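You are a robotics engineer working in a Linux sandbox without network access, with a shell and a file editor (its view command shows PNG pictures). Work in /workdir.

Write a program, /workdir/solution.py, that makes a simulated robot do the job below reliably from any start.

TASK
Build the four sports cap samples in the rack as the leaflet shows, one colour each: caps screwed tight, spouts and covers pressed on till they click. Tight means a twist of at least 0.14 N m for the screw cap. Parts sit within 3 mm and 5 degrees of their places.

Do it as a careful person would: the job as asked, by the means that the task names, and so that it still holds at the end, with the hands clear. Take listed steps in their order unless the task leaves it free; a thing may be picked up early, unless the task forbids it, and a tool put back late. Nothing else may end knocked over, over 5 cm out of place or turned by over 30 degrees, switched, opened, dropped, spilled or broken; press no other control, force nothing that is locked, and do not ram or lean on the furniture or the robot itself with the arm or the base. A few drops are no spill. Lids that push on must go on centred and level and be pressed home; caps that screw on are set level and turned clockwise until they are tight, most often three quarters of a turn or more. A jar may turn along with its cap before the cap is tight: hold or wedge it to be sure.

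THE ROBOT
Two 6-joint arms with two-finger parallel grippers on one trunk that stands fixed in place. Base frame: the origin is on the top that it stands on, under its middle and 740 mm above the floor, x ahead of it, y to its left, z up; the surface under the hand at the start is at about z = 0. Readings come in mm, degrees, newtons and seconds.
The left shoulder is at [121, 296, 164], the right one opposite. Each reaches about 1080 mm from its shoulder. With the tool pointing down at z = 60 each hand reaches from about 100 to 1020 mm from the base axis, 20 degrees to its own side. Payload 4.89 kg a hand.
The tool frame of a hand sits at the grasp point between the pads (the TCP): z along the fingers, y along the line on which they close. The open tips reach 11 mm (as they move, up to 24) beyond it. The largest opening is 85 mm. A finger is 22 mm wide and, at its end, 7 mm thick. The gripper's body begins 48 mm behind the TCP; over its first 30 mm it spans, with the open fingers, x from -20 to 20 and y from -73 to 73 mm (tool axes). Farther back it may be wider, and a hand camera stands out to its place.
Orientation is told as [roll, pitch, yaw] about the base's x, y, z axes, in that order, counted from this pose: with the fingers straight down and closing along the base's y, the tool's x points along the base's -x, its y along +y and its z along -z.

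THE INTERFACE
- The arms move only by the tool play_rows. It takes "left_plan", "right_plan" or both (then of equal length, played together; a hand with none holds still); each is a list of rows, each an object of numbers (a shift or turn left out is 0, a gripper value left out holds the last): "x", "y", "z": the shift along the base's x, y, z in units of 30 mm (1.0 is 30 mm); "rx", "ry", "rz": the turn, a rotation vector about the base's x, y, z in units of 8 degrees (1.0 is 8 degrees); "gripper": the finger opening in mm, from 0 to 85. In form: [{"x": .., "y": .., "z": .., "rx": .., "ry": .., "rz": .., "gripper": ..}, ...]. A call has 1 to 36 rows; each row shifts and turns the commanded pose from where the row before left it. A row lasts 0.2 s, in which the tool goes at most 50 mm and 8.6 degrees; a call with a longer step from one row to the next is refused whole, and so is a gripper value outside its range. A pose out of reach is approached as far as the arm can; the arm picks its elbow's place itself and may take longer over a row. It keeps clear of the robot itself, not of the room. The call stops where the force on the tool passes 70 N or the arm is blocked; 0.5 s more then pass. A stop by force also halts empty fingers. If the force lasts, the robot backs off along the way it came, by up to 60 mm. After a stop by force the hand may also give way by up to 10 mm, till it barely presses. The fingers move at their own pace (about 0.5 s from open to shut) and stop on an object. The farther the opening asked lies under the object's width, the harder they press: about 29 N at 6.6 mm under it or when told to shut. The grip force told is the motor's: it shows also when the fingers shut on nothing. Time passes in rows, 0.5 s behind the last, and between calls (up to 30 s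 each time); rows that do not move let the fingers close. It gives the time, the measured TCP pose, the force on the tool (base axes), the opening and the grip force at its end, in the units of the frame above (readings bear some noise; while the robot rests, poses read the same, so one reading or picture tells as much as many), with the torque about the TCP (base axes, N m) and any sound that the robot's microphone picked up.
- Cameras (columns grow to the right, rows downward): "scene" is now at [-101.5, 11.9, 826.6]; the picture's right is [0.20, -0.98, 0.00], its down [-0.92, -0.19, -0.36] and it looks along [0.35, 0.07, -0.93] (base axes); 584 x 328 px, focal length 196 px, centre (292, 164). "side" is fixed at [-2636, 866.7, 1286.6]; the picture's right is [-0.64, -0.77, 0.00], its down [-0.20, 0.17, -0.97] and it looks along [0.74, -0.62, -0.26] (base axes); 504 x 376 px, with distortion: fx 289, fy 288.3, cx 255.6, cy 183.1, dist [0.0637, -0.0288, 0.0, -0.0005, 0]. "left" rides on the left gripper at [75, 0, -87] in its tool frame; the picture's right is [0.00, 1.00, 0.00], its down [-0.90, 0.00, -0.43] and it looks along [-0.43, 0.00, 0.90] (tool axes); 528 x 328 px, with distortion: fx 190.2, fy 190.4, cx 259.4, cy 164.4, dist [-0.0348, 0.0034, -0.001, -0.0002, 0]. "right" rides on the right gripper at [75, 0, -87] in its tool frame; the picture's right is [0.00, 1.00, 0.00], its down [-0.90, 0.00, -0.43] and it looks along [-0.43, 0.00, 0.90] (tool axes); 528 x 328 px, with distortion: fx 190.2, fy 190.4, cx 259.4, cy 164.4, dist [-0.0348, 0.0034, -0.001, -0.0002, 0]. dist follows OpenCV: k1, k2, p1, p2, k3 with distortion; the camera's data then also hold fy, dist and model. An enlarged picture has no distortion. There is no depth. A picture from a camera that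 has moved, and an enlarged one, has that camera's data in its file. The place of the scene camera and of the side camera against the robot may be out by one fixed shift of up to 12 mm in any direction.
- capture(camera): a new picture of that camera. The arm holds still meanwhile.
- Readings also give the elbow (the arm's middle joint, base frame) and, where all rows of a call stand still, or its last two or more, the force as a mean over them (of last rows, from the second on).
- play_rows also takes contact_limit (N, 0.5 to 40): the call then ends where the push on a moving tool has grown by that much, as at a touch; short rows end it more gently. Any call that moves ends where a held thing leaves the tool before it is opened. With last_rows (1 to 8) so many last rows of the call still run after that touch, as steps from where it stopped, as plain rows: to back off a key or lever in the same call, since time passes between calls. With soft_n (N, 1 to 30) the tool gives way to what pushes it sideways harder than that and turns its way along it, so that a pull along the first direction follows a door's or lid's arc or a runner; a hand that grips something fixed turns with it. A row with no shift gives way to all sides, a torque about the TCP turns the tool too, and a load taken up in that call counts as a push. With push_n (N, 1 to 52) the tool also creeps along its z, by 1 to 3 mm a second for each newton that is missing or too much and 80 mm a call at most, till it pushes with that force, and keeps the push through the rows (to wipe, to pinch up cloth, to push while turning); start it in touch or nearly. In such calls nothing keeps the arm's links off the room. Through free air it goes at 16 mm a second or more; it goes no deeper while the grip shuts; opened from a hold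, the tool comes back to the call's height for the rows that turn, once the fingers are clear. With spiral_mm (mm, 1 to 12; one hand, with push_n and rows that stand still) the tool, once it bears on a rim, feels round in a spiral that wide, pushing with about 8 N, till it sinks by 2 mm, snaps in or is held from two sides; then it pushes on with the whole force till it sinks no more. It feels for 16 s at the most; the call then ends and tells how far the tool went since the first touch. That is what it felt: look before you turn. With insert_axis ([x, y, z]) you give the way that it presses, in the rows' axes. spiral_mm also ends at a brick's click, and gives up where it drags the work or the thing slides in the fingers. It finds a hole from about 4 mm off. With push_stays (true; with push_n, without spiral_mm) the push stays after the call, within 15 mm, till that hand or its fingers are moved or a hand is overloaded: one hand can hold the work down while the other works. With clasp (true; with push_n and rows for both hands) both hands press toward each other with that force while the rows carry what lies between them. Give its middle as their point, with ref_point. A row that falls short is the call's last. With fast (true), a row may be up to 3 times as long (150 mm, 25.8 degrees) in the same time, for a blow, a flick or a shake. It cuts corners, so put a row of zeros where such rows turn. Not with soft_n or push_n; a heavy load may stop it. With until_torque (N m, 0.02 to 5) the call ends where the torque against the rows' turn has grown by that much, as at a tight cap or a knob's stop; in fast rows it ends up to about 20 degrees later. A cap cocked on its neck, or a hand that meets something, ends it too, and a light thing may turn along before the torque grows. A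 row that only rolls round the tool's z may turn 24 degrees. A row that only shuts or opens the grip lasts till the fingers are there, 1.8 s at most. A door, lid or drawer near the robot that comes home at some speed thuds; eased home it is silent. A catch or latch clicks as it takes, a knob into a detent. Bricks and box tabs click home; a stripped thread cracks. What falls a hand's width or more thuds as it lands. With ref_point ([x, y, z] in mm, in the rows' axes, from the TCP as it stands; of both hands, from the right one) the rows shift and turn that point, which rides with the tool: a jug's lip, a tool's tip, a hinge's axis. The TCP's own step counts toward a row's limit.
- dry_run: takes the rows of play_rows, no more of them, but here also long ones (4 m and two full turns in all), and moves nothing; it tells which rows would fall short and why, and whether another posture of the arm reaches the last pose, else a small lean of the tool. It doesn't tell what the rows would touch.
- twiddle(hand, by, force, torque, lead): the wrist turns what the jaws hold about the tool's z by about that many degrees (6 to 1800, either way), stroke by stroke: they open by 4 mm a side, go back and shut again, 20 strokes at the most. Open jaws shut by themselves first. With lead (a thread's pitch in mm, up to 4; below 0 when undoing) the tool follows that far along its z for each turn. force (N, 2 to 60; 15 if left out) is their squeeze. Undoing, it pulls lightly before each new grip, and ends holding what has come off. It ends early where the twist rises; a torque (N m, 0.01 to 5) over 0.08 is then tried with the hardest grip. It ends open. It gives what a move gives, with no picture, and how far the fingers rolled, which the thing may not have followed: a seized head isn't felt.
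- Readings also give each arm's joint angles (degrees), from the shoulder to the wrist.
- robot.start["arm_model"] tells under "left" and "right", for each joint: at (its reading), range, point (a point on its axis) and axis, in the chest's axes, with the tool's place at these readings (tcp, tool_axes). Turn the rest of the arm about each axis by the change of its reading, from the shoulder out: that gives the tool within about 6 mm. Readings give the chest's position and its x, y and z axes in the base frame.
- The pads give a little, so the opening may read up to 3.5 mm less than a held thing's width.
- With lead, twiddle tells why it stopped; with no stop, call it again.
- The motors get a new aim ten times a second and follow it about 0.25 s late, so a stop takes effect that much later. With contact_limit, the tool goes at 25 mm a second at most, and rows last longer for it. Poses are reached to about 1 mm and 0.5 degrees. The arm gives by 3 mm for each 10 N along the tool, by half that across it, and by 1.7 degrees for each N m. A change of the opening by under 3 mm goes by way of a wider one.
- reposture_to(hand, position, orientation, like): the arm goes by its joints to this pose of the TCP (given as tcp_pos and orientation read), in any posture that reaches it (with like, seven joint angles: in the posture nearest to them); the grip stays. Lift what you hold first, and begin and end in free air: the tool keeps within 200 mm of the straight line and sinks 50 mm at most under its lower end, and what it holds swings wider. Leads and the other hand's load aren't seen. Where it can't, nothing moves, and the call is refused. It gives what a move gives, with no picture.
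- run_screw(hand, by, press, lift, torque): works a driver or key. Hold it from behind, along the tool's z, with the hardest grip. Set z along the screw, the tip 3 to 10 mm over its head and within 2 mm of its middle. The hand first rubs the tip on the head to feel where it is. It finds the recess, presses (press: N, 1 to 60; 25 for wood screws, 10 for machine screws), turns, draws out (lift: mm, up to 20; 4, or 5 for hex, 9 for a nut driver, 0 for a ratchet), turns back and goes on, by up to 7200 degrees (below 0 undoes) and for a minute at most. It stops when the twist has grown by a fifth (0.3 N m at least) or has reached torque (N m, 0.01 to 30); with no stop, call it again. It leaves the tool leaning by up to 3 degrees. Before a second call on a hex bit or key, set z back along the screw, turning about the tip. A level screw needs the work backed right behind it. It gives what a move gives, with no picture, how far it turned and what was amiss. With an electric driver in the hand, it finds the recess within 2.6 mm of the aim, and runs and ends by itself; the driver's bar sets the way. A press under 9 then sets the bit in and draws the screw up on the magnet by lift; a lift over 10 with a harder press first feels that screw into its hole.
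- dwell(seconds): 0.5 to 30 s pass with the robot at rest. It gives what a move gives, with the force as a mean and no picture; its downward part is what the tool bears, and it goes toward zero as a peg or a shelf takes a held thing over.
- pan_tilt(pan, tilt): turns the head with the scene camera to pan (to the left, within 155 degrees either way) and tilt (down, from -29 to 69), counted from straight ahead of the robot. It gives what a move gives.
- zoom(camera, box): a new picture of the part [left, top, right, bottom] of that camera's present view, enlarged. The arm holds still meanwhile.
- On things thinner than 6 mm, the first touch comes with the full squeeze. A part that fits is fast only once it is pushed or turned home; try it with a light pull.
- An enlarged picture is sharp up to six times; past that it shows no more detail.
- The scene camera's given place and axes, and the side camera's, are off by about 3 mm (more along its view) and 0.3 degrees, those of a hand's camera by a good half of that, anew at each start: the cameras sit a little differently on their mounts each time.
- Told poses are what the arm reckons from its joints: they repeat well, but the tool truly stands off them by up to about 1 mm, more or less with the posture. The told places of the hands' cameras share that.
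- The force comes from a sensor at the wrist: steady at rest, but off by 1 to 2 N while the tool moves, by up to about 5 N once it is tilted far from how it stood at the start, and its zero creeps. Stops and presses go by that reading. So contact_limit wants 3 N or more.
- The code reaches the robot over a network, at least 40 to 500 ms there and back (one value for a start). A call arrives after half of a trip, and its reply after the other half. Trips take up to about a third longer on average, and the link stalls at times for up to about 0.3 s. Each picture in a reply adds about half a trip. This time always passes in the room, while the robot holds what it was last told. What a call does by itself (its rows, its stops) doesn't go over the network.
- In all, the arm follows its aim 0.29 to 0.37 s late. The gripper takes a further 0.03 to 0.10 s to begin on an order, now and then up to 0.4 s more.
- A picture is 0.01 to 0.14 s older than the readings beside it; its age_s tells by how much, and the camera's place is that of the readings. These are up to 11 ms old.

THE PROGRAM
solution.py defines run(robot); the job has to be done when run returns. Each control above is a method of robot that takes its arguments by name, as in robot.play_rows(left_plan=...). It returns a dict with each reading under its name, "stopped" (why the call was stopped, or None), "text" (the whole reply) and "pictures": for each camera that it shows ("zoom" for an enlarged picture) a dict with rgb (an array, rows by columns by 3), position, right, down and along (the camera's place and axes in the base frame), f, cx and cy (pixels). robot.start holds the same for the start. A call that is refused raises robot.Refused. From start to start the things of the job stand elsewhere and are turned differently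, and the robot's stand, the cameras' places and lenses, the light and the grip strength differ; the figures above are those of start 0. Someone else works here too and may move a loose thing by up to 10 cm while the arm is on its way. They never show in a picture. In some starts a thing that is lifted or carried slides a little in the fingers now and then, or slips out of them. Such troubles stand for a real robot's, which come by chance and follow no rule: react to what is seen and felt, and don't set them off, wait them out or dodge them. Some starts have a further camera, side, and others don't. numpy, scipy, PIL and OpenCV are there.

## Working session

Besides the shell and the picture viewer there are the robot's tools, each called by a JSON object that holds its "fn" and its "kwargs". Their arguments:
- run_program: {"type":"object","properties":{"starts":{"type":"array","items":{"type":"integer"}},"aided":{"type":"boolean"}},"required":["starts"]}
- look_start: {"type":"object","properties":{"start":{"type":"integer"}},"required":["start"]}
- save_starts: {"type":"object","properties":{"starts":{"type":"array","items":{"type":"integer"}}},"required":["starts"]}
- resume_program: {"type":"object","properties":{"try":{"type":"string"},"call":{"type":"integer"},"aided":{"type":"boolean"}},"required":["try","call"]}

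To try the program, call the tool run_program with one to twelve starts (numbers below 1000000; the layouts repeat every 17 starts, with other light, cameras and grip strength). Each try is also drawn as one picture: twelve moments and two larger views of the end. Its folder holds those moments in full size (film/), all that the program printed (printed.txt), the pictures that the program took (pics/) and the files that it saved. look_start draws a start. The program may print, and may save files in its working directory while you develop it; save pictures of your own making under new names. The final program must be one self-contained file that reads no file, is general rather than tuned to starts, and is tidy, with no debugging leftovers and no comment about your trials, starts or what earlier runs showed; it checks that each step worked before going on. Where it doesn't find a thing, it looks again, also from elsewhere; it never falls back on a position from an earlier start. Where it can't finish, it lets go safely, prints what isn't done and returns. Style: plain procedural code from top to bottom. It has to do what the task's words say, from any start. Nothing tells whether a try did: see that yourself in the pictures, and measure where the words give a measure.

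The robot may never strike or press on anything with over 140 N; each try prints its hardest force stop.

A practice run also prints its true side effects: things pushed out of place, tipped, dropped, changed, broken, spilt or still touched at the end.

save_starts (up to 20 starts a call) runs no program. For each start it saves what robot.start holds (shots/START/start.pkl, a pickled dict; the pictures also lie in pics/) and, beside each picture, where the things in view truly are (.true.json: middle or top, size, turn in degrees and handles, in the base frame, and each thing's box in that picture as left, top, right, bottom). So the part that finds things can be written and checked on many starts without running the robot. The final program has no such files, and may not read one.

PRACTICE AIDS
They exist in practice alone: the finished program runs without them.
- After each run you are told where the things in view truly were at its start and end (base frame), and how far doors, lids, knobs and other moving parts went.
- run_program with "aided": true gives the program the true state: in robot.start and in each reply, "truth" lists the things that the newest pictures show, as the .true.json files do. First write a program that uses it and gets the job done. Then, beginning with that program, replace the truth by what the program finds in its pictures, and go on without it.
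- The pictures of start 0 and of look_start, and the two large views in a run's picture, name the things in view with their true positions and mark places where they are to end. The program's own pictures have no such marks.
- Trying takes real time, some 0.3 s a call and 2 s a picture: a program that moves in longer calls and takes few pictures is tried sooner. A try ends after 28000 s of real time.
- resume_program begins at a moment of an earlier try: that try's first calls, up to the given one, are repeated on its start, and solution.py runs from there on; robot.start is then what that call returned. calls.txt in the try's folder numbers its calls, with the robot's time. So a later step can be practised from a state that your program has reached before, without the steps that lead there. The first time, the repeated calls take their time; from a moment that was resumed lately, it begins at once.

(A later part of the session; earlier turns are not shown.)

```bash
cd /workdir; sed -n 1,470p solution.py
```

```text
"""Build the four sports cap samples in the rack: preforms, then screw caps, spouts and dust covers.

Everything is found with the hand cameras. Lengths are in mm, angles in degrees, in the robot's base frame.
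"""
import cv2
import numpy as np
from scipy import ndimage
from scipy.spatial.transform import Rotation

# The robot. Capsules are (end, end, radius), boxes are (centre, axes, half size).
UP = np.array([0.0, 0.0, 1.0])
FINGERS_DOWN = np.diag([-1.0, 1.0, -1.0])
HANDS = ("right", "left")
ARM_BASE = np.array([60.0, -420.0, 164.0])
MIRROR = {"right": np.ones(3), "left": np.array([1.0, -1.0, 1.0])}
CLOCKWISE = {"right": 1, "left": -1}
JOINT_LOW = np.array([-170.0, -95, 15, -66, 10, -175])
JOINT_HIGH = np.array([170.0, 112, 164, 273, 170, 175])
JOINT_SWEEP = np.array([1, 1, 1, 0.6, 0.6, 0.3])
ARM_MARGIN = 35
SHOULDER_RADIUS = 74
SHOULDER_SWEEP = 240
PARKED = np.array([[-155.0, -15, 68, 53, 90, 0], [90.0, -15, 45, 30, 90, 0]])
MAST = [((0, 0, 0), (0, 0, 50), 55), ((-100, 0, 110), (40, 0, 110), 35),
        ((0, 0, 120), (-150, 0, 740), 25), ((-130, 0, 740), (-110, 0, 840), 90)]
BENCH = (np.array([330.0, 0, 0]), np.eye(3), np.array([430.0, 640, 10]))
WALL = (np.array([1250.0, 0, 0]), np.eye(3), np.array([500.0, 3000, 3000]))

# Hand places (x, y, yaw) from which the cameras see the whole bench past the arms, and a second set.
SURVEYS = ([("right", 400, -400, -90), ("right", 500, 150, 0), ("right", 150, 50, 0), ("right", 300, 150, 90),
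            ("left", 300, -250, -90), ("left", 350, 450, 90)],
           [("left", 400, 350, 90), ("left", 150, -100, 0), ("right", 300, 300, 120), ("right", 300, -100, 90),
            ("right", 500, -150, 0), ("right", 350, -500, -90)])
SURVEY_HEIGHT = 400
SURVEY_BOX = (115, 0, 405, 180)
TRAVEL_FLOOR = 135

# The parts as (height, radius) outlines of solids of revolution, and the circles that show as edges on them.
KINDS = ("preform", "cap", "spout", "cover")
PROFILE = {"preform": [(0, 0), (0.9, 4.3), (3.3, 8), (7, 10.4), (11.3, 11.25), (74, 11.25), (74, 16.5),
                       (76, 16.5), (76, 12.5), (79, 12.5), (80, 13.6), (90, 13.6), (93, 12.3)],
           "cap": [(0, 16.75), (17.8, 16.75), (19, 15.65), (19, 6), (33, 6), (34, 5.1)],
           "spout": [(0, 8.9), (10, 8.9), (10, 8), (12, 8), (12, 9.5), (17.4, 9.5), (18, 9.05)],
           "cover": [(0, 13.85), (21.5, 12.95), (24, 11.5)]}
OUTLINE = {**PROFILE, "preform": [(0.9, 4.3), (4, 8.6), (11, 11.25), (74, 11.25), (75, 16.5), (77, 12.5), (93, 13.6)]}
RIMS = {"preform": [(74, 16.5), (76, 16.5), (93, 12.3), (93, 10.7)],
        "cap": [(0, 16.6), (0, 14.3), (19, 15.65), (34, 5.1), (34, 3.85)],
        "spout": [(0, 8.9), (0, 6.5), (18, 9.05), (18, 2.75)],
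        "cover": [(0, 13.85), (0, 11.7), (24, 11.5)]}
# How a part can lie on the bench: the height of its middle and the rise of its axis.
LYING = {"preform": [(14.3, 3.5)], "cap": [(16.5, 0), (13.5, -35)], "spout": [(9.3, 1)], "cover": [(13.6, 0)]}
SEAT = {"preform": 8.0, "cap": 85.0, "spout": 104.0, "cover": 104.0}
GRIP_HEIGHT = {"preform": 41.5, "cap": 12.0, "spout": 10.0, "cover": 13.0}
GRIP_WIDTH = {"preform": 23.0, "cap": 33.5, "spout": 19.0, "cover": 27.5}
PITCH = 3.0
TIGHT = 0.17

# The rack, the cradle in which the preforms lie, and the leaflet. PIVOT is the height about which a sample rocks.
PIVOT = 31.0
RACK_SIZE = np.array([270.0, 56.0, 42.0])
HOLES = (-99.0, -33.0, 33.0, 99.0)
HOLE_RADIUS = 12.0
TAG_SIZE = np.array([40.0, 9.0, 42.0])
TAG_SIDE = -21.0
CRADLE_SIZE = np.array([200.0, 100.0, 4.0])
CRADLE_HEIGHT = 24.0
SLOTS = (-75.0, -25.0, 25.0, 75.0)
RAILS = (-26.0, 20.0)
LEAFLET_SIZE = np.array([100.0, 420.0, 300.0])
LEAFLET_LEAN = 27

# Colours as log red and log blue over green, counted from the bench's own colour.
SHADES = {"bench": (0, 0), "grey": (0.1, 0.085), "blue": (-0.08, 0.5), "red": (0.6, 0.13), "yellow": (0.22, -0.4)}
COLOURS = tuple(SHADES)[1:]

BORDER = 100

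state = {}


# ---------------------------------------------------------------- arm geometry

def rot(axis, degrees):
    return Rotation.from_rotvec(np.radians(degrees) * unit(axis)).as_matrix()


def unit(v):
    v = np.asarray(v, float)
    return v / np.maximum(np.linalg.norm(v, axis=-1, keepdims=True), 1e-9)


def heading(degrees):
    return np.array([np.cos(np.radians(degrees)), np.sin(np.radians(degrees)), 0.0])


def azimuth(v):
    return float(np.degrees(np.arctan2(v[1], v[0])))


def tool_axes(yaw, tilt=0.0):
    """Fingers down, then leaned by tilt toward the heading yaw."""
    return rot(UP, yaw) @ rot([0, 1, 0], -tilt) @ FINGERS_DOWN


def forward(hand, joints):
    """Joint centres and tool pose for rows of six joint angles. The left arm mirrors the right one."""
    a = np.radians(np.atleast_2d(joints)).T
    u = np.stack([np.cos(a[0]), np.sin(a[0]), 0 * a[0]], 1)
    v = np.cross(UP, u)

    def in_plane(angle):
        return np.sin(angle)[:, None] * u + np.cos(angle)[:, None] * UP

    pitch = a[1] + a[2] - a[3] + np.pi / 2
    f = {"base": ARM_BASE + 0 * u, "v": v, "w": in_plane(pitch)}
    f["shoulder"] = f["base"] + 138 * v
    f["elbow_out"] = f["shoulder"] + 425 * in_plane(a[1])
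    f["elbow"] = f["elbow_out"] - 131 * v
    f["wrist1"] = f["elbow"] + 392 * in_plane(a[1] + a[2])
    f["wrist2"] = f["wrist1"] + 127 * v
    f["wrist3"] = f["wrist2"] + 100 * f["w"]
    f["z"] = in_plane(pitch + np.pi / 2) * np.sin(a[4])[:, None] + v * np.cos(a[4])[:, None]
    f["x"] = -f["w"] * np.cos(a[5])[:, None] - np.cross(f["z"], f["w"]) * np.sin(a[5])[:, None]
    f["tcp"] = f["wrist3"] + 242 * f["z"]
    f = {name: value * MIRROR[hand] for name, value in f.items()}
    f["axes"] = np.stack([f["x"], np.cross(f["z"], f["x"]), f["z"]], 2)
    return f


def inverse(hand, tcp, axes):
    """Joint angles for tool poses; nan if out of reach."""
    axes = np.reshape(axes, (-1, 3, 3))
    centre = np.atleast_2d(tcp) * MIRROR[hand] - 242 * axes[:, :, 2] * MIRROR[hand] - ARM_BASE
    z = axes[:, :, 2] * MIRROR[hand] + 0 * centre
    x = axes[:, :, 0] * MIRROR[hand] + 0 * centre
    with np.errstate(invalid="ignore", divide="ignore"):
        pan = np.arctan2(centre[:, 1], centre[:, 0]) - np.arcsin(134 / np.hypot(centre[:, 0], centre[:, 1]))
        u = np.stack([np.cos(pan), np.sin(pan), 0 * pan], 1)
        v = np.cross(UP, u)
        bend = np.arccos(np.clip((z * v).sum(1), -1, 1))
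        w = np.cross((z - v * np.cos(bend)[:, None]) / np.sin(bend)[:, None], v)
        out, high = ((centre - 100 * w) * u).sum(1), (centre - 100 * w)[:, 2]
        elbow = np.arccos((out ** 2 + high ** 2 - 425 ** 2 - 392 ** 2) / (2 * 425 * 392))
        lift = np.arctan2(out, high) - np.arctan2(392 * np.sin(elbow), 425 + 392 * np.cos(elbow))
        pitch = lift + elbow + np.pi / 2 - np.arctan2((w * u).sum(1), w[:, 2])
        roll = np.arctan2(-(np.cross(z, w) * x).sum(1), -(w * x).sum(1))
        middle = (JOINT_LOW + JOINT_HIGH) / 2
        return (np.degrees(np.stack([pan, lift, elbow, pitch, bend, roll], 1)) - middle + 180) % 360 - 180 + middle


def finger_reach(opening):
    """How far the finger tips stand beyond the TCP."""
    return 24.3 - 13 * (min(max(opening, 0), 85) / 85) ** 2.6


def hand_capsules(opening):
    """The gripper as (end, end, radius) in tool axes."""
    y, z = opening / 2, finger_reach(opening)
    knuckle = -63 - 0.3 * opening
    parts = [((0, -24, -85), (0, 24, -85), 22), ((0, 0, -68), (0, 0, -68), 21),
             ((81, 0, -100), (81, 0, -100), 19), ((45, 0, -118), (62, 0, -110), 9),
             ((-42, 0, -97), (-42, 0, -108), 19)]
    for side in (-1, 1):
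        parts.append(((0, side * (y + 25), z - 48), (0, side * 62, knuckle), 11))
        parts.append(((0, side * (y + 12), z - 44), (0, side * (y + 12), z - 44), 13))
        for x in (-1, 1):
            parts.append(((5 * x, side * (y + 6), z - 6), (5 * x, side * (y + 6), z - 36), 6.5))
            parts.append(((12 * x, side * (y + 8), z - 58), (12 * x, side * 14, -78), 7))
    return parts


def link_capsules(f):
    """The arm's links as (end, end, radius), from the column to the gripper's body."""
    return [(f["base"] - 140 * UP, f["base"] + 20 * UP, 62),
            (f["shoulder"] - 100 * f["v"], f["shoulder"] + 20 * f["v"], 60),
            (0.9 * f["shoulder"] + 0.1 * f["elbow_out"], f["elbow_out"], 50),
            (f["elbow"] + 10 * f["v"], f["elbow"] + 140 * f["v"], 57),
            (f["elbow"], f["wrist1"], 40),
            (f["wrist1"] - 20 * f["v"], f["wrist1"] + 120 * f["v"], 40),
            (f["wrist2"] - 10 * f["w"], f["wrist2"] + 110 * f["w"], 40),
            (f["wrist3"] - 20 * f["z"], f["tcp"] - 178 * f["z"], 40),
            (f["tcp"] - 160 * f["z"], f["tcp"] - 118 * f["z"], 40)]


def arm_capsules(hand, joints, opening):
    """Links and gripper of one arm in one posture, in the base frame."""
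    f = forward(hand, joints)
    tcp, axes = f["tcp"][0], f["axes"][0]
    return ([(a[0], b[0], r) for a, b, r in link_capsules(f)]
            + [(tcp + axes @ a, tcp + axes @ b, r) for a, b, r in hand_capsules(opening)])


def beads(capsules):
    """Capsules as strings of spheres: centres, radii and the capsule that each one belongs to."""
    centres, radii, owner = [], [], []
    for i, (a, b, r) in enumerate(capsules):
        a, b = np.asarray(a, float), np.asarray(b, float)
        length = np.nanmax(np.r_[np.linalg.norm(np.atleast_2d(b - a), axis=1), 0])
        for t in np.linspace(0, 1, int(np.ceil(length / (1.1 * r))) + 1):
            centres.append(a + t * (b - a))
            radii.append(r)
            owner.append(i)
    return np.stack(centres, -2), np.array(radii, float), np.array(owner)


def capsule_gaps(points, capsules):
    """Distance from each point to each capsule's surface."""
    a, b, r = (np.array(column, np.float32) for column in zip(*capsules))
    p = points.reshape(-1, 3).astype(np.float32)
    d = b - a
    dd = (d * d).sum(1) + 1e-6
    along = p @ d.T - (a * d).sum(1)
    t = np.clip(along / dd, 0, 1)
    square = (p * p).sum(1)[:, None] - 2 * (p @ a.T) + (a * a).sum(1) - t * (2 * along - t * dd)
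    return (np.sqrt(np.maximum(square, 0)) - r).reshape(points.shape[:-1] + (len(r),))


def box_gap(points, box):
    centre, axes, half = box
    d = np.abs((points - centre) @ axes) - half
    return np.linalg.norm(np.maximum(d, 0), axis=-1) + np.minimum(d.max(-1), 0)


def clearance(hand, joints, opening, scene, load=()):
    """The least room, in mm, that the arm and its load have in each posture; below 0 it may not stand there."""
    joints = np.atleast_2d(joints)
    room = np.full(len(joints), -99.0)
    with np.errstate(invalid="ignore"):
        valid = ((joints > JOINT_LOW + 3) & (joints < JOINT_HIGH - 3)).all(1)
    for first in range(0, valid.sum(), 150):
        rows = np.flatnonzero(valid)[first:first + 150]
        f = forward(hand, joints[rows])
        links = link_capsules(f)
        link_centres, link_radii, link_owner = beads(links[1:])
        local, hand_radii, _ = beads(hand_capsules(opening) + list(load))
        centres = np.concatenate([link_centres, f["tcp"][:, None] + local @ f["axes"].transpose(0, 2, 1)], 1)
        radii = np.r_[link_radii, hand_radii]
        owner = np.r_[link_owner + 1, np.full(len(hand_radii), len(links))]
        is_link = owner < len(links) - 1

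        gap = centres[..., 2] - scene["floor"] * (owner >= 4)
        gap = np.minimum(gap, capsule_gaps(centres, scene["capsules"]).min(-1))
        for box in scene["boxes"]:
            gap = np.minimum(gap, box_gap(centres, box))
        # The shoulder's place is known best, so it may pass closer than the other links.
        gap = np.where(owner == 1, 4 * (gap - SHOULDER_RADIUS), gap - radii - 6 * is_link)
        if scene["arm"]:
            other = capsule_gaps(centres, scene["arm"])
            gap = np.minimum(gap, other[..., :len(links) - 1].min(-1) - radii - ARM_MARGIN)
            gap = np.minimum(gap, other[..., len(links) - 1:].min(-1) - radii - ARM_MARGIN * is_link)

        # The controller refuses postures that bring the wrist or the hand near the arm's own shoulder.
        outer = owner >= 5
        own = np.full((len(rows), outer.sum()), 999.0)
        for a, b, r in links[:3]:
            d = (b - a)[:, None]
            rel = centres[:, outer] - a[:, None]
            t = np.clip((rel * d).sum(2) / (d * d).sum(2), 0, 1)
            own = np.minimum(own, np.linalg.norm(rel - t[..., None] * d, axis=2) - r)
        own = (own - radii[outer] - np.where(is_link[outer], 43, 36)).min(1)
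        # Rows cannot steer a wrist that stands right over the column.
        aside = 3 * (np.hypot(*(f["wrist3"] - f["base"])[:, :2].T) - 141)
        room[rows] = np.min([gap.min(1), aside, np.where(own < 0, own - 2, 16 + 2 * own)], 0)
    return room


# ---------------------------------------------------------------- moving the arms

class Trouble(Exception):
    """A step did not go as planned."""


def order(name, **arguments):
    """Call the robot and keep its newest readings."""
    try:
        reply = getattr(state["robot"], name)(**arguments)
    except state["robot"].Refused as refusal:
        raise Trouble(str(refusal))
    if "left_tcp_pos" in reply:
        state["readings"] = reply
    return reply


def reading(hand, name):
    return np.array(state["readings"][f"{hand}_{name}"], float)


def joints_of(hand):
    return np.delete(reading(hand, "joint angles"), 2)


def opening_of(hand):
    return float(reading(hand, "opening"))


def pose_of(hand):
    turn = Rotation.from_euler("xyz", reading(hand, "orientation"), degrees=True).as_matrix()
    return reading(hand, "tcp_pos"), turn @ FINGERS_DOWN


def aim_of(hand):
    """The commanded pose, from which the next row starts."""
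    return state["aim"].get(hand) or pose_of(hand)


def other(hand):
    return "left" if hand == "right" else "right"


def turn_between(axes_from, axes_to):
    return np.degrees(Rotation.from_matrix(axes_to @ axes_from.T).as_rotvec())


def follow(hand, poses, grip=None, **options):
    """Play one row for each pose. Gives the reason why the arm stopped early, or None."""
    rows, last = [], aim_of(hand)
    for pose in poses:
        step = np.r_[(pose[0] - last[0]) / 30, turn_between(last[1], pose[1]) / 8]
        rows.append(dict(zip(("x", "y", "z", "rx", "ry", "rz"), map(float, step))))
        last = pose
    if grip is not None:
        rows[0]["gripper"] = float(grip)
    for first in range(0, len(rows), 36):
        reply = order("play_rows", **{f"{hand}_plan": rows[first:first + 36]}, **options)
        state["sounds"] += str(reply.get("heard", ""))
        stop = reply["stopped"] or next((key for key in reply if "out of reach" in key), None)
        if stop:
            state["aim"][hand] = None
            return stop
    state["aim"][hand] = None if "push_n" in options else last
    return None


def line(start, tcp, axes, step=30.0, turn=7.0):
    """Evenly spaced poses along a straight move."""
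    shift, twist = tcp - start[0], turn_between(start[1], axes)
    count = max(1, int(np.ceil(max(np.linalg.norm(shift) / step, np.linalg.norm(twist) / turn))))
    return [(start[0] + shift * t, Rotation.from_rotvec(twist * t, degrees=True).as_matrix() @ start[1])
            for t in np.arange(1, count + 1) / count]


def slide(hand, tcp, axes=None, step=30.0, rest=0, **options):
    """A straight move, then some rows at rest. Gives the reason why the arm stopped early, or None."""
    start = aim_of(hand)
    poses = line(start, np.asarray(tcp, float), start[1] if axes is None else axes, step)
    return follow(hand, poses + poses[-1:] * rest, **options)


def must(stop):
    if stop:
        raise Trouble(stop)


def settle_at(hand, tcp, axes):
    """Go to a nearby pose and trim away what the joints' friction leaves over."""
    must(slide(hand, tcp, axes, step=10, rest=2))
    for _ in range(2):
        at, turned = pose_of(hand)
        if np.linalg.norm((tcp - at)[:2]) < 0.5:
            break
        aim = aim_of(hand)
        twist = Rotation.from_rotvec(0.5 * turn_between(turned, axes), degrees=True).as_matrix()
        must(slide(hand, aim[0] + 0.7 * (tcp - at), twist @ aim[1], rest=2))


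def set_grip(hand, opening):
    order("play_rows", **{f"{hand}_plan": [{"gripper": float(opening)}]})
    return opening_of(hand)


def between(a, b, step=2.5):
    count = max(1, int(np.ceil(np.abs((b - a) * JOINT_SWEEP).max() / step)))
    return a + (b - a) * (np.arange(1, count + 1) / count)[:, None]


def find_path(hand, start, goal, opening, scene, load):
    """Corners of a clear joint path: two random trees grown toward each other, then pulled straight."""
    ends = np.array([start, goal])
    room_at_ends = clearance(hand, ends, opening, scene, load)
    wanted = 12 + 8 * (state["troubles"] % 4)

    def free_part(a, b):
        points = between(a, b)
        from_ends = np.linalg.norm((points[:, None] - ends) * JOINT_SWEEP, axis=2)
        need = np.minimum((room_at_ends - 2 + 0.4 * from_ends).min(1), wanted)
        good = clearance(hand, points, opening, scene, load) >= need
        return points[:len(points) if good.all() else int(np.argmin(good))], good.all()

    def is_free(a, b):
        return free_part(a, b)[1]

    def grow(tree, target):
        nodes, parents = tree
        near = int(np.argmin(np.linalg.norm((np.array(nodes) - target) * JOINT_SWEEP, axis=1)))
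        points, arrived = free_part(nodes[near], target)
        for point in list(points[:-1][::-6][::-1]) + [target] * int(arrived):
            nodes.append(point)
            parents.append(near)
            near = len(nodes) - 1
        return arrived

    def branch(tree):
        path, i = [], len(tree[0]) - 1
        while i >= 0:
            path.append(tree[0][i])
            i = tree[1][i]
        return path

    if is_free(start, goal):
        return [start, goal]
    random = state["random"]
    trees = [([start], [-1]), ([goal], [-1])]
    for attempt in range(2500):
        mine, theirs = trees[attempt % 2], trees[1 - attempt % 2]
        around = start + (goal - start) * random.uniform() if attempt % 4 < 2 else random.choice(mine[0])
        target = around + random.normal(size=6) * min(12 + attempt / 12, 45)
        target[1:3] -= random.uniform(0, 25, 2)
        size = len(mine[0])
        grow(mine, np.clip(target, JOINT_LOW + 5, JOINT_HIGH - 5))
        if len(mine[0]) > size and grow(theirs, mine[0][-1]):
            break
    else:
        raise Trouble(f"no clear way for the {hand} arm")
    path = branch(trees[0])[::-1] + branch(trees[1])[1:]
    corners, i = [start], 0
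    while i < len(path) - 1:
        i = next((j for j in range(len(path) - 1, i + 1, -1) if is_free(path[i], path[j])), i + 1)
        corners.append(path[i])
    return corners


def travel(hand, goal, grip=None):
    """Move an arm to a posture along a clear path."""
    start = joints_of(hand)
    if np.linalg.norm(aim_of(hand)[0] - pose_of(hand)[0]) > 1.5:
        state["aim"][hand] = None
    opening = opening_of(hand) if grip is None else max(grip, opening_of(hand))
    corners = find_path(hand, start, goal, opening, scene_for(hand, state["floor"]), load_of(hand))
    poses = []
    for a, b in zip(corners, corners[1:]):
        f = forward(hand, between(a, b, 1.0))
        shift = np.linalg.norm(np.diff(f["tcp"], axis=0), axis=1).max(initial=0)
        twist = np.linalg.norm(np.diff(f["axes"], axis=0), axis=(1, 2)).max(initial=0) * 40.6
        count = int(np.ceil(len(f["tcp"]) * max(shift / 44, twist / 8, 0.11)))
        f = forward(hand, a + np.outer(np.r_[1:count + 1, count] / count, b - a))
        for pose in zip(f["tcp"], f["axes"]):
            poses += line(poses[-1] if poses else aim_of(hand), *pose, step=48, turn=8.5)
    must(follow(hand, poses + poses[-1:], grip))
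    if np.abs(joints_of(hand) - goal).max() > 6:
        raise Trouble(f"the {hand} arm is not in the planned posture")


# ---------------------------------------------------------------- pictures and edge fitting

def camera_at(tcp, axes, mount):
    """Place and axes (right, down, along) of a hand camera; mount holds its place and turn in tool axes."""
    return tcp + axes @ mount[:3], axes @ Rotation.from_rotvec(mount[3:], degrees=True).as_matrix()


def prepare(hand, reply):
    """A picture with its camera, a colour label for each pixel and the image gradients."""
    rgb = np.asarray(reply["rgb"], np.float32)
    picture = {"hand": hand, "tool": pose_of(hand), "f": reply["f"], "size": np.array(rgb.shape[1::-1]),
               "centre": np.array([reply["cx"], reply["cy"]]) - 0.5}
    picture["eye"], picture["axes"] = camera_at(*picture["tool"], state["mount"][hand])
    robot = MAST + [part for h in HANDS for part in arm_capsules(h, joints_of(h), opening_of(h))]
    centres, radii, _ = beads(robot)
    apart = np.linalg.norm(centres - picture["eye"], axis=1) > radii + 22
    picture["robot"] = centres[apart], radii[apart]
```

```bash
cd /workdir; sed -n 470,900p solution.py
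```

```text
    smooth = cv2.GaussianBlur(rgb, (0, 0), 0.9)
    logs = np.log(smooth + 12)
    chroma = logs[..., [0, 2]] - logs[..., [1]]
    greenish = (np.abs(chroma.sum(2) + 0.33) < 0.18) & (np.abs(chroma[..., 0] - chroma[..., 1]) < 0.45)
    chroma -= np.median(chroma[greenish], axis=0) if greenish.mean() > 0.02 else (-0.15, -0.14)
    shades = np.array(list(SHADES.values()), np.float32)
    picture["label"] = ((chroma[:, :, None] - shades) ** 2).sum(3).argmin(2)
    picture["light"], picture["tint"] = smooth.mean(2), np.linalg.norm(chroma, axis=2)

    scale = cv2.blur(picture["light"], (9, 9))[..., None] + 40
    gx, gy = (cv2.Sobel(smooth, cv2.CV_32F, *way) / 8 / scale for way in ((1, 0), (0, 1)))
    picture["slopes"] = np.dstack([(gx * gx).sum(2), 2 * (gx * gy).sum(2), (gy * gy).sum(2)])
    return picture


def project(picture, points):
    seen = (np.asarray(points, float) - picture["eye"]) @ picture["axes"]
    return picture["centre"] + picture["f"] * seen[..., :2] / np.maximum(seen[..., 2:], 1.0)


def at_height(picture, pixels, z):
    flat = (np.asarray(pixels, float) - picture["centre"]) / picture["f"]
    rays = flat @ picture["axes"][:, :2].T + picture["axes"][:, 2]
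    return picture["eye"] + rays * (z - picture["eye"][2]) / rays[..., 2:]


def in_frame(picture, pixels, border=2):
    return ((pixels > border) & (pixels < picture["size"] - 1 - border)).all(-1)


def sample(image, pixels):
    """The image's values at the pixels nearest to these places."""
    index = np.clip(np.rint(pixels), 0, np.array(image.shape[1::-1]) - 1).astype(int)
    return image[index[..., 1], index[..., 0]]


def hidden(eye, points, spheres):
    """Which points lie behind one of the spheres (centres, radii), seen from the eye."""
    rays = (points - eye).astype(np.float32)
    reach = np.linalg.norm(rays, axis=1, keepdims=True)
    centres = (spheres[0] - eye).astype(np.float32)
    along = (rays / reach) @ centres.T
    nearest = np.clip(along, 0, reach)
    return ((centres ** 2).sum(1) - nearest * (2 * along - nearest) < spheres[1] ** 2).any(1)


def frame_of(axis, toward):
    first = np.cross(np.cross(axis, toward), axis)
    first = unit(first if np.linalg.norm(first) > 1e-6 else np.cross(axis, [0.6, 0.8, 0.1]))
    return first, np.cross(axis, first)


def circle(centre, first, second, radius, count):
    """Points on a circle and its direction at each of them."""
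    angles = np.linspace(0, 2 * np.pi, count, endpoint=False)[:, None]
    return (centre + radius * (np.cos(angles) * first + np.sin(angles) * second),
            np.cos(angles) * second - np.sin(angles) * first)


def stroke(a, b, count):
    return a + (b - a) * (np.arange(count)[:, None] + 0.5) / count, np.tile(unit(b - a), (count, 1))


def is_inside(kind, foot, axis, points, shrink=0.0):
    heights, radii = np.array(PROFILE[kind], float).T
    height = (points - foot) @ axis
    radius = np.linalg.norm(points - foot - height[..., None] * axis, axis=-1)
    limit = np.interp(height, heights + 1e-3 * np.arange(len(heights)), radii, left=0, right=0)
    return (radius < limit - shrink) & (height < heights[-1] - shrink) & (height > shrink)


def part_edges(kind, foot, axis, eye):
    """A part's rims and side contours as points, directions and whether the part leaves them in sight."""
    first, second = frame_of(axis, eye - foot)
    pieces = [circle(foot + height * axis, first, second, radius, int(16 + 2.5 * radius))
              for height, radius in RIMS[kind]]
    real = [np.ones(len(points), bool) for points, _ in pieces]
    away, above = (eye - foot) @ first, (eye - foot) @ axis
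    for (h0, r0), (h1, r1) in zip(PROFILE[kind], PROFILE[kind][1:]):
        for side in (-1, 1) if h1 > h0 else ():
            cosine = (r0 + (above - h0) * (r1 - r0) / (h1 - h0)) / max(away, 1e-3)
            turn = side * np.arccos(np.clip(cosine, -1, 1))
            out = np.cos(turn) * first + np.sin(turn) * second
            count = int(np.ceil(np.hypot(h1 - h0, r1 - r0) / 1.7))
            pieces.append(stroke(foot + h0 * axis + r0 * out, foot + h1 * axis + r1 * out, count))
            real.append(np.full(count, abs(cosine) < 0.97))
    points, directions = (np.concatenate(column) for column in zip(*pieces))
    rays = points[:, None] + unit(eye - points)[:, None] * (1.2 * 1.4 ** np.arange(13))[:, None]
    return points, directions, np.concatenate(real) & ~is_inside(kind, foot, axis, rays, 0.1).any(1)


def on_rack(rack, x, y=0.0, z=0.0):
    """A point given in the rack's own axes; rack is (x, y, yaw)."""
    return np.array([rack[0], rack[1], z]) + x * heading(rack[2]) + y * heading(rack[2] + 90)


def joined(pieces):
    points, directions = (np.concatenate(column) for column in zip(*pieces))
    return points, directions, np.ones(len(points), bool)


def rectangle(place, x, y, size):
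    corners = [on_rack(place, x + size[0] * a / 2, y + size[1] * b / 2, size[2])
               for a, b in ((-1, -1), (1, -1), (1, 1), (-1, 1), (-1, -1))]
    return [stroke(a, b, int(3 + size[i % 2] / 5)) for i, (a, b) in enumerate(zip(corners, corners[1:]))]


def outline_edges(place, size):
    return joined(rectangle(place, 0, 0, size))


def rack_edges(rack):
    """The outline of the rack's top, its holes and its tags."""
    pieces = rectangle(rack, 0, 0, RACK_SIZE)
    for x in HOLES:
        pieces += rectangle(rack, x, TAG_SIDE, TAG_SIZE)
        middle = on_rack(rack, x, 0, RACK_SIZE[2])
        pieces.append(circle(middle, heading(rack[2]), heading(rack[2] + 90), HOLE_RADIUS, 28))
    return joined(pieces)


def edge_strength(picture, pixels, normals):
    """How strongly the picture changes across edges with these normals."""
    weights = np.stack([normals[:, 0] ** 2, normals[:, 0] * normals[:, 1], normals[:, 1] ** 2], 1)
    grid = pixels.astype(np.float32)
    slopes = cv2.remap(picture["slopes"], grid[..., 0], grid[..., 1], cv2.INTER_LINEAR)
    return np.sqrt(np.maximum((slopes * weights).sum(2), 0))


def linearise(model, values, spread):
    """For each picture: the model's visible edge pixels, their normals and how they move with each value."""
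    views = model(values)
    moved = [model(values + 0.01 * step) for step in np.diag(spread)]
    for i, (picture, points, directions, visible) in enumerate(views):
        pixels = project(picture, points)
        visible = visible & in_frame(picture, pixels, 4) & ~hidden(picture["eye"], points, picture["robot"])
        if visible.any():
            along = unit(project(picture, points + 0.1 * directions) - pixels)
            shifts = np.stack([project(*view[i][:2]) - pixels for view in moved], 1) / 0.01
            yield picture, pixels[visible], along[visible] @ [[0, 1], [-1, 0]], shifts[visible]


def fit_edges(model, guess, spread, search=0):
    """Fit values so that the model's edges lie on those in the pictures.

    model(values) gives (picture, points, directions, visible) for each picture. The first `search` values
    are looked for all over their spread. Gives the values and the share of the edge points that were met.
    """
    guess, spread = np.array(guess, float), np.array(spread, float)
    values = guess.copy()
    if search:
        steps = np.linspace(-1, 1, {1: 61, 2: 45}.get(search, 17))
        trials = np.stack(np.meshgrid(*[steps] * search), -1).reshape(-1, search)
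        votes = np.zeros(len(trials))
        for picture, pixels, normals, shifts in linearise(model, values, spread):
            strength = edge_strength(picture, pixels + np.einsum("tv,pvx->tpx", trials, shifts[:, :search]), normals)
            votes += (strength / (strength + 0.03)).sum(1)
        values[:search] += trials[np.argmax(votes)] * spread[:search]
    met = 0.0
    for window in (4.0, 3.0, 2.0, 1.5, 1.5):
        offsets = np.linspace(-window - 1, window + 1, int(8 * window + 9))
        rows, errors, weights = [], [], []
        for picture, pixels, normals, shifts in linearise(model, values, spread):
            strength = edge_strength(picture, pixels + offsets[:, None, None] * normals, normals)
            strength = ndimage.gaussian_filter1d(strength, 1.6, axis=0, mode="nearest")
            peaks = (strength[1:-1] >= strength[:-2]) & (strength[1:-1] > strength[2:])
            best = 1 + np.argmax(peaks * strength[1:-1] * np.exp(-0.5 * (offsets[1:-1, None] / window) ** 2), 0)
            before, peak, after = (strength[best + k, np.arange(len(best))] for k in (-1, 0, 1))
            errors.append(offsets[best] + 0.125 * (after - before) / np.maximum(2 * peak - before - after, 1e-6))
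            weights.append(peaks.any(0) * np.clip(peak / 0.012 - 0.5, 0, 1))
            rows.append(np.einsum("pvx,px->pv", shifts, normals))
        if sum(map(len, rows)) < 12:
            return guess, 0.0
        rows, errors, weights = np.concatenate(rows), np.concatenate(errors), np.concatenate(weights)
        step = np.zeros(len(values))
        for width in (1.5 * window, window, 0.7 * window):
            trust = weights * np.maximum(1 - ((errors - rows @ step) / width) ** 2, 0) ** 2
            step = np.linalg.solve((rows.T * trust) @ rows + np.eye(len(values)),
                                   (rows.T * trust) @ errors + (guess - values) / spread)
        values += step * spread
        met = float(np.mean(weights * (np.abs(errors - rows @ step) < 0.9)))
    return values, met


# ---------------------------------------------------------------- what stands where

def length_of(kind):
    return PROFILE[kind][-1][0]


def radius_of(kind):
    return max(radius for _, radius in PROFILE[kind])


def middle_of(kind, pose):
    return pose[0] + pose[1] * length_of(kind) / 2


def part_capsules(kind, foot, axis):
    spans = {"preform": [(11.5, 75, 11.5), (76, 81, 17.5)], "cap": [(9.5, 9.5, 19), (22, 30, 7)],
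             "spout": [(9, 9, 12.5)], "cover": [(12, 12, 17.5)]}
    return [(foot + low * axis, foot + high * axis, radius) for low, high, radius in spans[kind]]


def box_at(place, size):
    """The box of a thing that stands on the bench at place (x, y, yaw)."""
    return np.array([place[0], place[1], size[2] / 2]), rot(UP, place[2]), np.array(size) / 2


def hole_of(colour, z):
    return on_rack(state["rack"], state["holes"][colour], 0.0, z)


def sample_capsules(skip=()):
    return [capsule for colour, kind in state["built"] if colour not in skip
            for capsule in part_capsules(kind, hole_of(colour, SEAT[kind]), UP)]


def rail_capsules():
    """The cradle's two rails with their teeth."""
    cradle = state["cradle"]
    rails = [(on_rack(cradle, -95, y, 8), on_rack(cradle, 95, y, 8), 5) for y in RAILS]
    return rails + [(on_rack(cradle, x + side, y, 12), on_rack(cradle, x + side, y, 24), 4)
                    for x in SLOTS for side in (-15, 15) for y in RAILS]


def load_of(hand):
    """The part in this hand as capsules in tool axes."""
    held = state["held"]
    return part_capsules(held["kind"], held["foot"], held["axis"]) if held and held["hand"] == hand else []


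def held_pose():
    """Foot and axis of the held part in the base frame."""
    tcp, axes = pose_of(state["held"]["hand"])
    return tcp + axes @ state["held"]["foot"], axes @ state["held"]["axis"]


def scene_for(hand, floor, skip=(), parked=False):
    """All that an arm has to keep clear of, but for the boxes, samples and parts named in skip."""
    loose = [capsule for key, pose in state["loose"].items() if key not in skip
             for capsule in part_capsules(key[1], *pose)]
    rails = rail_capsules() if "cradle" in state["boxes"] and "cradle" not in skip and floor < 50 else []
    return {"floor": floor, "capsules": MAST + loose + rails + sample_capsules(skip),
            "boxes": [WALL] + [box for name, box in state["boxes"].items() if name not in skip],
            "arm": arm_capsules(other(hand), parking(other(hand)) if parked else joints_of(other(hand)), 85)}


def can_swing_to(hand, angles):
    """Whether the shoulder can swing to these angles without passing through a sample."""
    pans = np.arange(-170.0, 171, 2)
    f = forward(hand, np.outer(pans, [1, 0, 0, 0, 0, 0]))
    blocked = pans[capsule_gaps(f["shoulder"] + 20 * f["v"], MAST + sample_capsules()).min(1) < SHOULDER_RADIUS + 3]
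    now = joints_of(hand)[0]
    return (angles > blocked[blocked < now].max(initial=-180)) & (angles < blocked[blocked > now].min(initial=180))


def hems_in(hand, colour):
    """Whether this sample will stand where the shoulder swings."""
    return "rack" in state["boxes"] and np.hypot(*(hole_of(colour, 0) - ARM_BASE * MIRROR[hand])[:2]) < SHOULDER_SWEEP


def parking(hand):
    """An arm parks on its outer side, unless the samples would shut it in there."""
    inner = any(hems_in(hand, colour) for colour in COLOURS)
    return PARKED[int(inner)] if can_swing_to(hand, PARKED[int(inner), 0]) else PARKED[int(not inner)]


def is_parked(hand):
    return np.abs(joints_of(hand) - parking(hand)).max() < 7


def go_to(hand, posture, grip=None):
    """Park the other arm, then move this one."""
    if not is_parked(other(hand)):
        travel(other(hand), parking(other(hand)))
    travel(hand, posture, None if load_of(hand) else grip)


def choose(hand, axes, stops, opening, skip=(), load=(), costs=0.0, least=2, turning=False):
    """The best of several ways to visit a place, as (effort, its number, its first posture), or None.

    Each way has its tool axes and the places that the tool passes, with at least this much room. For turning,
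    the wrist should be wound back and have room all round.
    """
    scene = scene_for(hand, -10, skip, parked=True)
    joints = np.stack([inverse(hand, stop, axes) for stop in np.swapaxes(stops, 0, 1)], 1)
    room = clearance(hand, joints.reshape(-1, 6), opening, scene, load).reshape(len(axes), -1).min(1)
    smooth = np.abs(np.diff(joints, axis=1)).max((1, 2), initial=0) < 35
    effort = (costs + np.abs((joints[:, 0] - joints_of(hand)) * JOINT_SWEEP).max(1) + 15 * np.maximum(14 - room, 0)
              + 3 * np.maximum(np.abs(joints[:, 0, 4] - 90) - 55, 0))
    if turning:
        effort += 0.5 * CLOCKWISE[hand] * joints[:, 0, 5] + 90 + 600 * np.mean(room < least)
    effort = np.where(smooth & (room > least) & can_swing_to(hand, joints[:, 0, 0]), effort, np.inf)
    i = int(np.argmin(effort))
    return (effort[i], i, joints[i, 0]) if np.isfinite(effort[i]) else None


def hover_height(axes, load=()):
    """The height of the TCP at which the hand and its load clear all that stands on the bench."""
    centres, radii, _ = beads(hand_capsules(20) + list(load))
    return TRAVEL_FLOOR + 10 - (axes[..., 2, :] @ centres.T - radii).min(-1)


def raise_hand(hand):
    tcp, axes = aim_of(hand)
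    height = hover_height(axes, load_of(hand))
    if tcp[2] < height - 2:
        must(slide(hand, [tcp[0], tcp[1], height]))


# ---------------------------------------------------------------- finding things

def bench_points(picture, z):
    """Where the rays of every fourth pixel meet this height."""
    return at_height(picture, np.stack(np.meshgrid(*[np.arange(1.5, side, 4) for side in picture["size"]]), -1), z)


def full_size(picture, mask):
    return cv2.resize(mask.astype(np.float32), tuple(map(int, picture["size"]))) > 0.5


def covered(picture, boxes=(), capsules=()):
    """The pixels that show the robot, one of these things or what lies beyond the bench."""
    points = bench_points(picture, 0.0)
    shape, points = points.shape[:2], points.reshape(-1, 3)
    known = hidden(picture["eye"], points, behind(picture, capsules)["robot"])
    known |= ((points - picture["eye"]) @ picture["axes"][:, 2] < 0) | (box_gap(points, BENCH) > 0)
    for centre, axes, half in boxes:
        start, rays = (picture["eye"] - centre) @ axes, (points - picture["eye"]) @ axes + 1e-9
        ends = (np.array([-half - 2, half + 2])[:, None] - start) / rays
        known |= np.maximum(ends.min(0).max(1), 0) < np.minimum(ends.max(0).min(1), 1)
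    return full_size(picture, known.reshape(shape))


def label_at(picture, labels, points):
    pixels = project(picture, points)
    return np.where(in_frame(picture, pixels, 0), sample(labels, pixels), -1)


def match_patches(pictures, sought, z, patches, count):
    """The places (x, y, yaw) at which a pattern best fits the bench, seen from above at height z.

    Patches are (x, y, half length, half width, weight), with a weight above 0 for a thing, below 0 for bare bench.
    """
    low, high = BENCH[0] - BENCH[2], BENCH[0] + BENCH[2]
    xs, ys = np.arange(low[0], high[0], 4.0), np.arange(low[1], high[1], 4.0)
    cells = np.stack(np.meshgrid(xs, ys, [z], indexing="ij"), -1)[:, :, 0]
    boxes = [box for name, box in state["boxes"].items() if name != sought]
    labels = np.array([label_at(view, np.where(covered(view, boxes, sample_capsules()), -1, view["label"]), cells)
                       for view in pictures])
    evidence = np.where((labels == 0).any(0), -1, (labels > 0).any(0)).astype(np.float32)
    reach = int(max(np.hypot(abs(p[0]) + p[2], abs(p[1]) + p[3]) for p in patches) / 4) + 1
    offsets = 4.0 * np.stack(np.meshgrid(*[np.arange(-reach, reach + 1)] * 2, indexing="ij"), -1)
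    found = []
    for yaw in range(0, 360, 3):
        local = offsets @ rot(UP, yaw)[:2, :2]
        masks = [(np.abs(local - patch[:2]) <= patch[2:4]).all(2) for patch in patches]
        kernel = sum(patch[4] * mask / mask.sum() for patch, mask in zip(patches, masks))
        score = cv2.filter2D(evidence, -1, kernel.astype(np.float32), borderType=cv2.BORDER_CONSTANT)
        i, j = np.unravel_index(np.argmax(score), score.shape)
        found.append((float(score[i, j]), np.array([xs[i], ys[j], yaw])))
    places = []
    for score, place in sorted(found, key=lambda entry: -entry[0]):
        if score > 0.55 * sum(abs(patch[4]) for patch in patches) and len(places) < count and all(
                np.hypot(*(place - old)[:2]) > 40 or abs((place[2] - old[2] + 180) % 360 - 180) > 30 for old in places):
            places.append(place)
    return places


def island(length, width):
    """The pattern of a block with bare bench around it."""
    x, y = length / 2, width / 2
    return [(0, 0, x, y, 1)] + [patch for side in (-1, 1) for patch in
                                ((0, side * (y + 8), x, 7, -0.3), (side * (x + 8), 0, 7, y, -0.2))]


def find_leaflet(pictures):
    """The leaflet is known by its lower edge, from which it leans back."""
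    half = LEAFLET_SIZE[1] / 2
    pattern = [(30, 0, 30, half, 1), (-12, 0, 12, half, -0.5)] + [
        (10, side * (half + 16), 14, 14, -0.3) for side in (-1, 1)]
    for place in match_patches(pictures, "leaflet", 0.0, pattern, 1):
        axes = rot(UP, place[2]) @ rot([0, 1, 0], LEAFLET_LEAN)
        state["boxes"]["leaflet"] = np.r_[place[:2], 0] + axes @ (LEAFLET_SIZE * [0.45, 0, 0.5]), axes, LEAFLET_SIZE / 2


def fit_rack(pictures, guess, spread):
    return fit_edges(lambda rack: [(picture, *rack_edges(rack)) for picture in pictures], guess, spread, 3)


def set_rack(rack):
    state["rack"] = rack
    state["boxes"]["rack"] = box_at(rack, RACK_SIZE)


def colour_at(pictures, points):
    """The label that most of these points have, or None."""
    labels = np.concatenate([label_at(picture, picture["label"], points)[
        ~hidden(picture["eye"], points, picture["robot"])] for picture in pictures])
    return tuple(SHADES)[np.bincount(labels[labels >= 0]).argmax()] if (labels >= 0).sum() > 3 else None


def find_rack(pictures):
    """Find the rack, and from its tags the hole of each colour."""
    fits = [fit_rack(pictures, place, (14, 14, 4))
            for place in match_patches(pictures, "rack", RACK_SIZE[2], island(*RACK_SIZE[:2]), 6)]
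    for rack, met in sorted(fits, key=lambda fit: -fit[1]):
        tags = [colour_at(pictures, stroke(on_rack(rack, x - 15, TAG_SIDE, RACK_SIZE[2]),
                                           on_rack(rack, x + 15, TAG_SIDE, RACK_SIZE[2]), 9)[0]) for x in HOLES]
        if met > 0.3 and set(tags) == set(COLOURS):
            state["holes"] = dict(zip(tags, HOLES))
            set_rack(rack)
            return


def slot_pose(cradle, x):
    """Foot and axis of a preform in the cradle."""
    return on_rack(cradle, x, -length_of("preform") / 2, CRADLE_HEIGHT), heading(cradle[2] + 90)


def preform_colour(pictures, foot, axis):
    """The colour across a lying preform's body; a highlight may run along any one line of it."""
    body, across = stroke(foot + 15 * axis, foot + 65 * axis, 9)[0], np.cross(UP, axis)
    return colour_at(pictures, np.concatenate([body + side * across for side in (-7, -3.5, 0, 3.5, 7)]))


def fit_cradle(pictures, guess, slots, spread):
    def model(cradle):
        return [(picture, *edges) for picture in pictures for edges in
```

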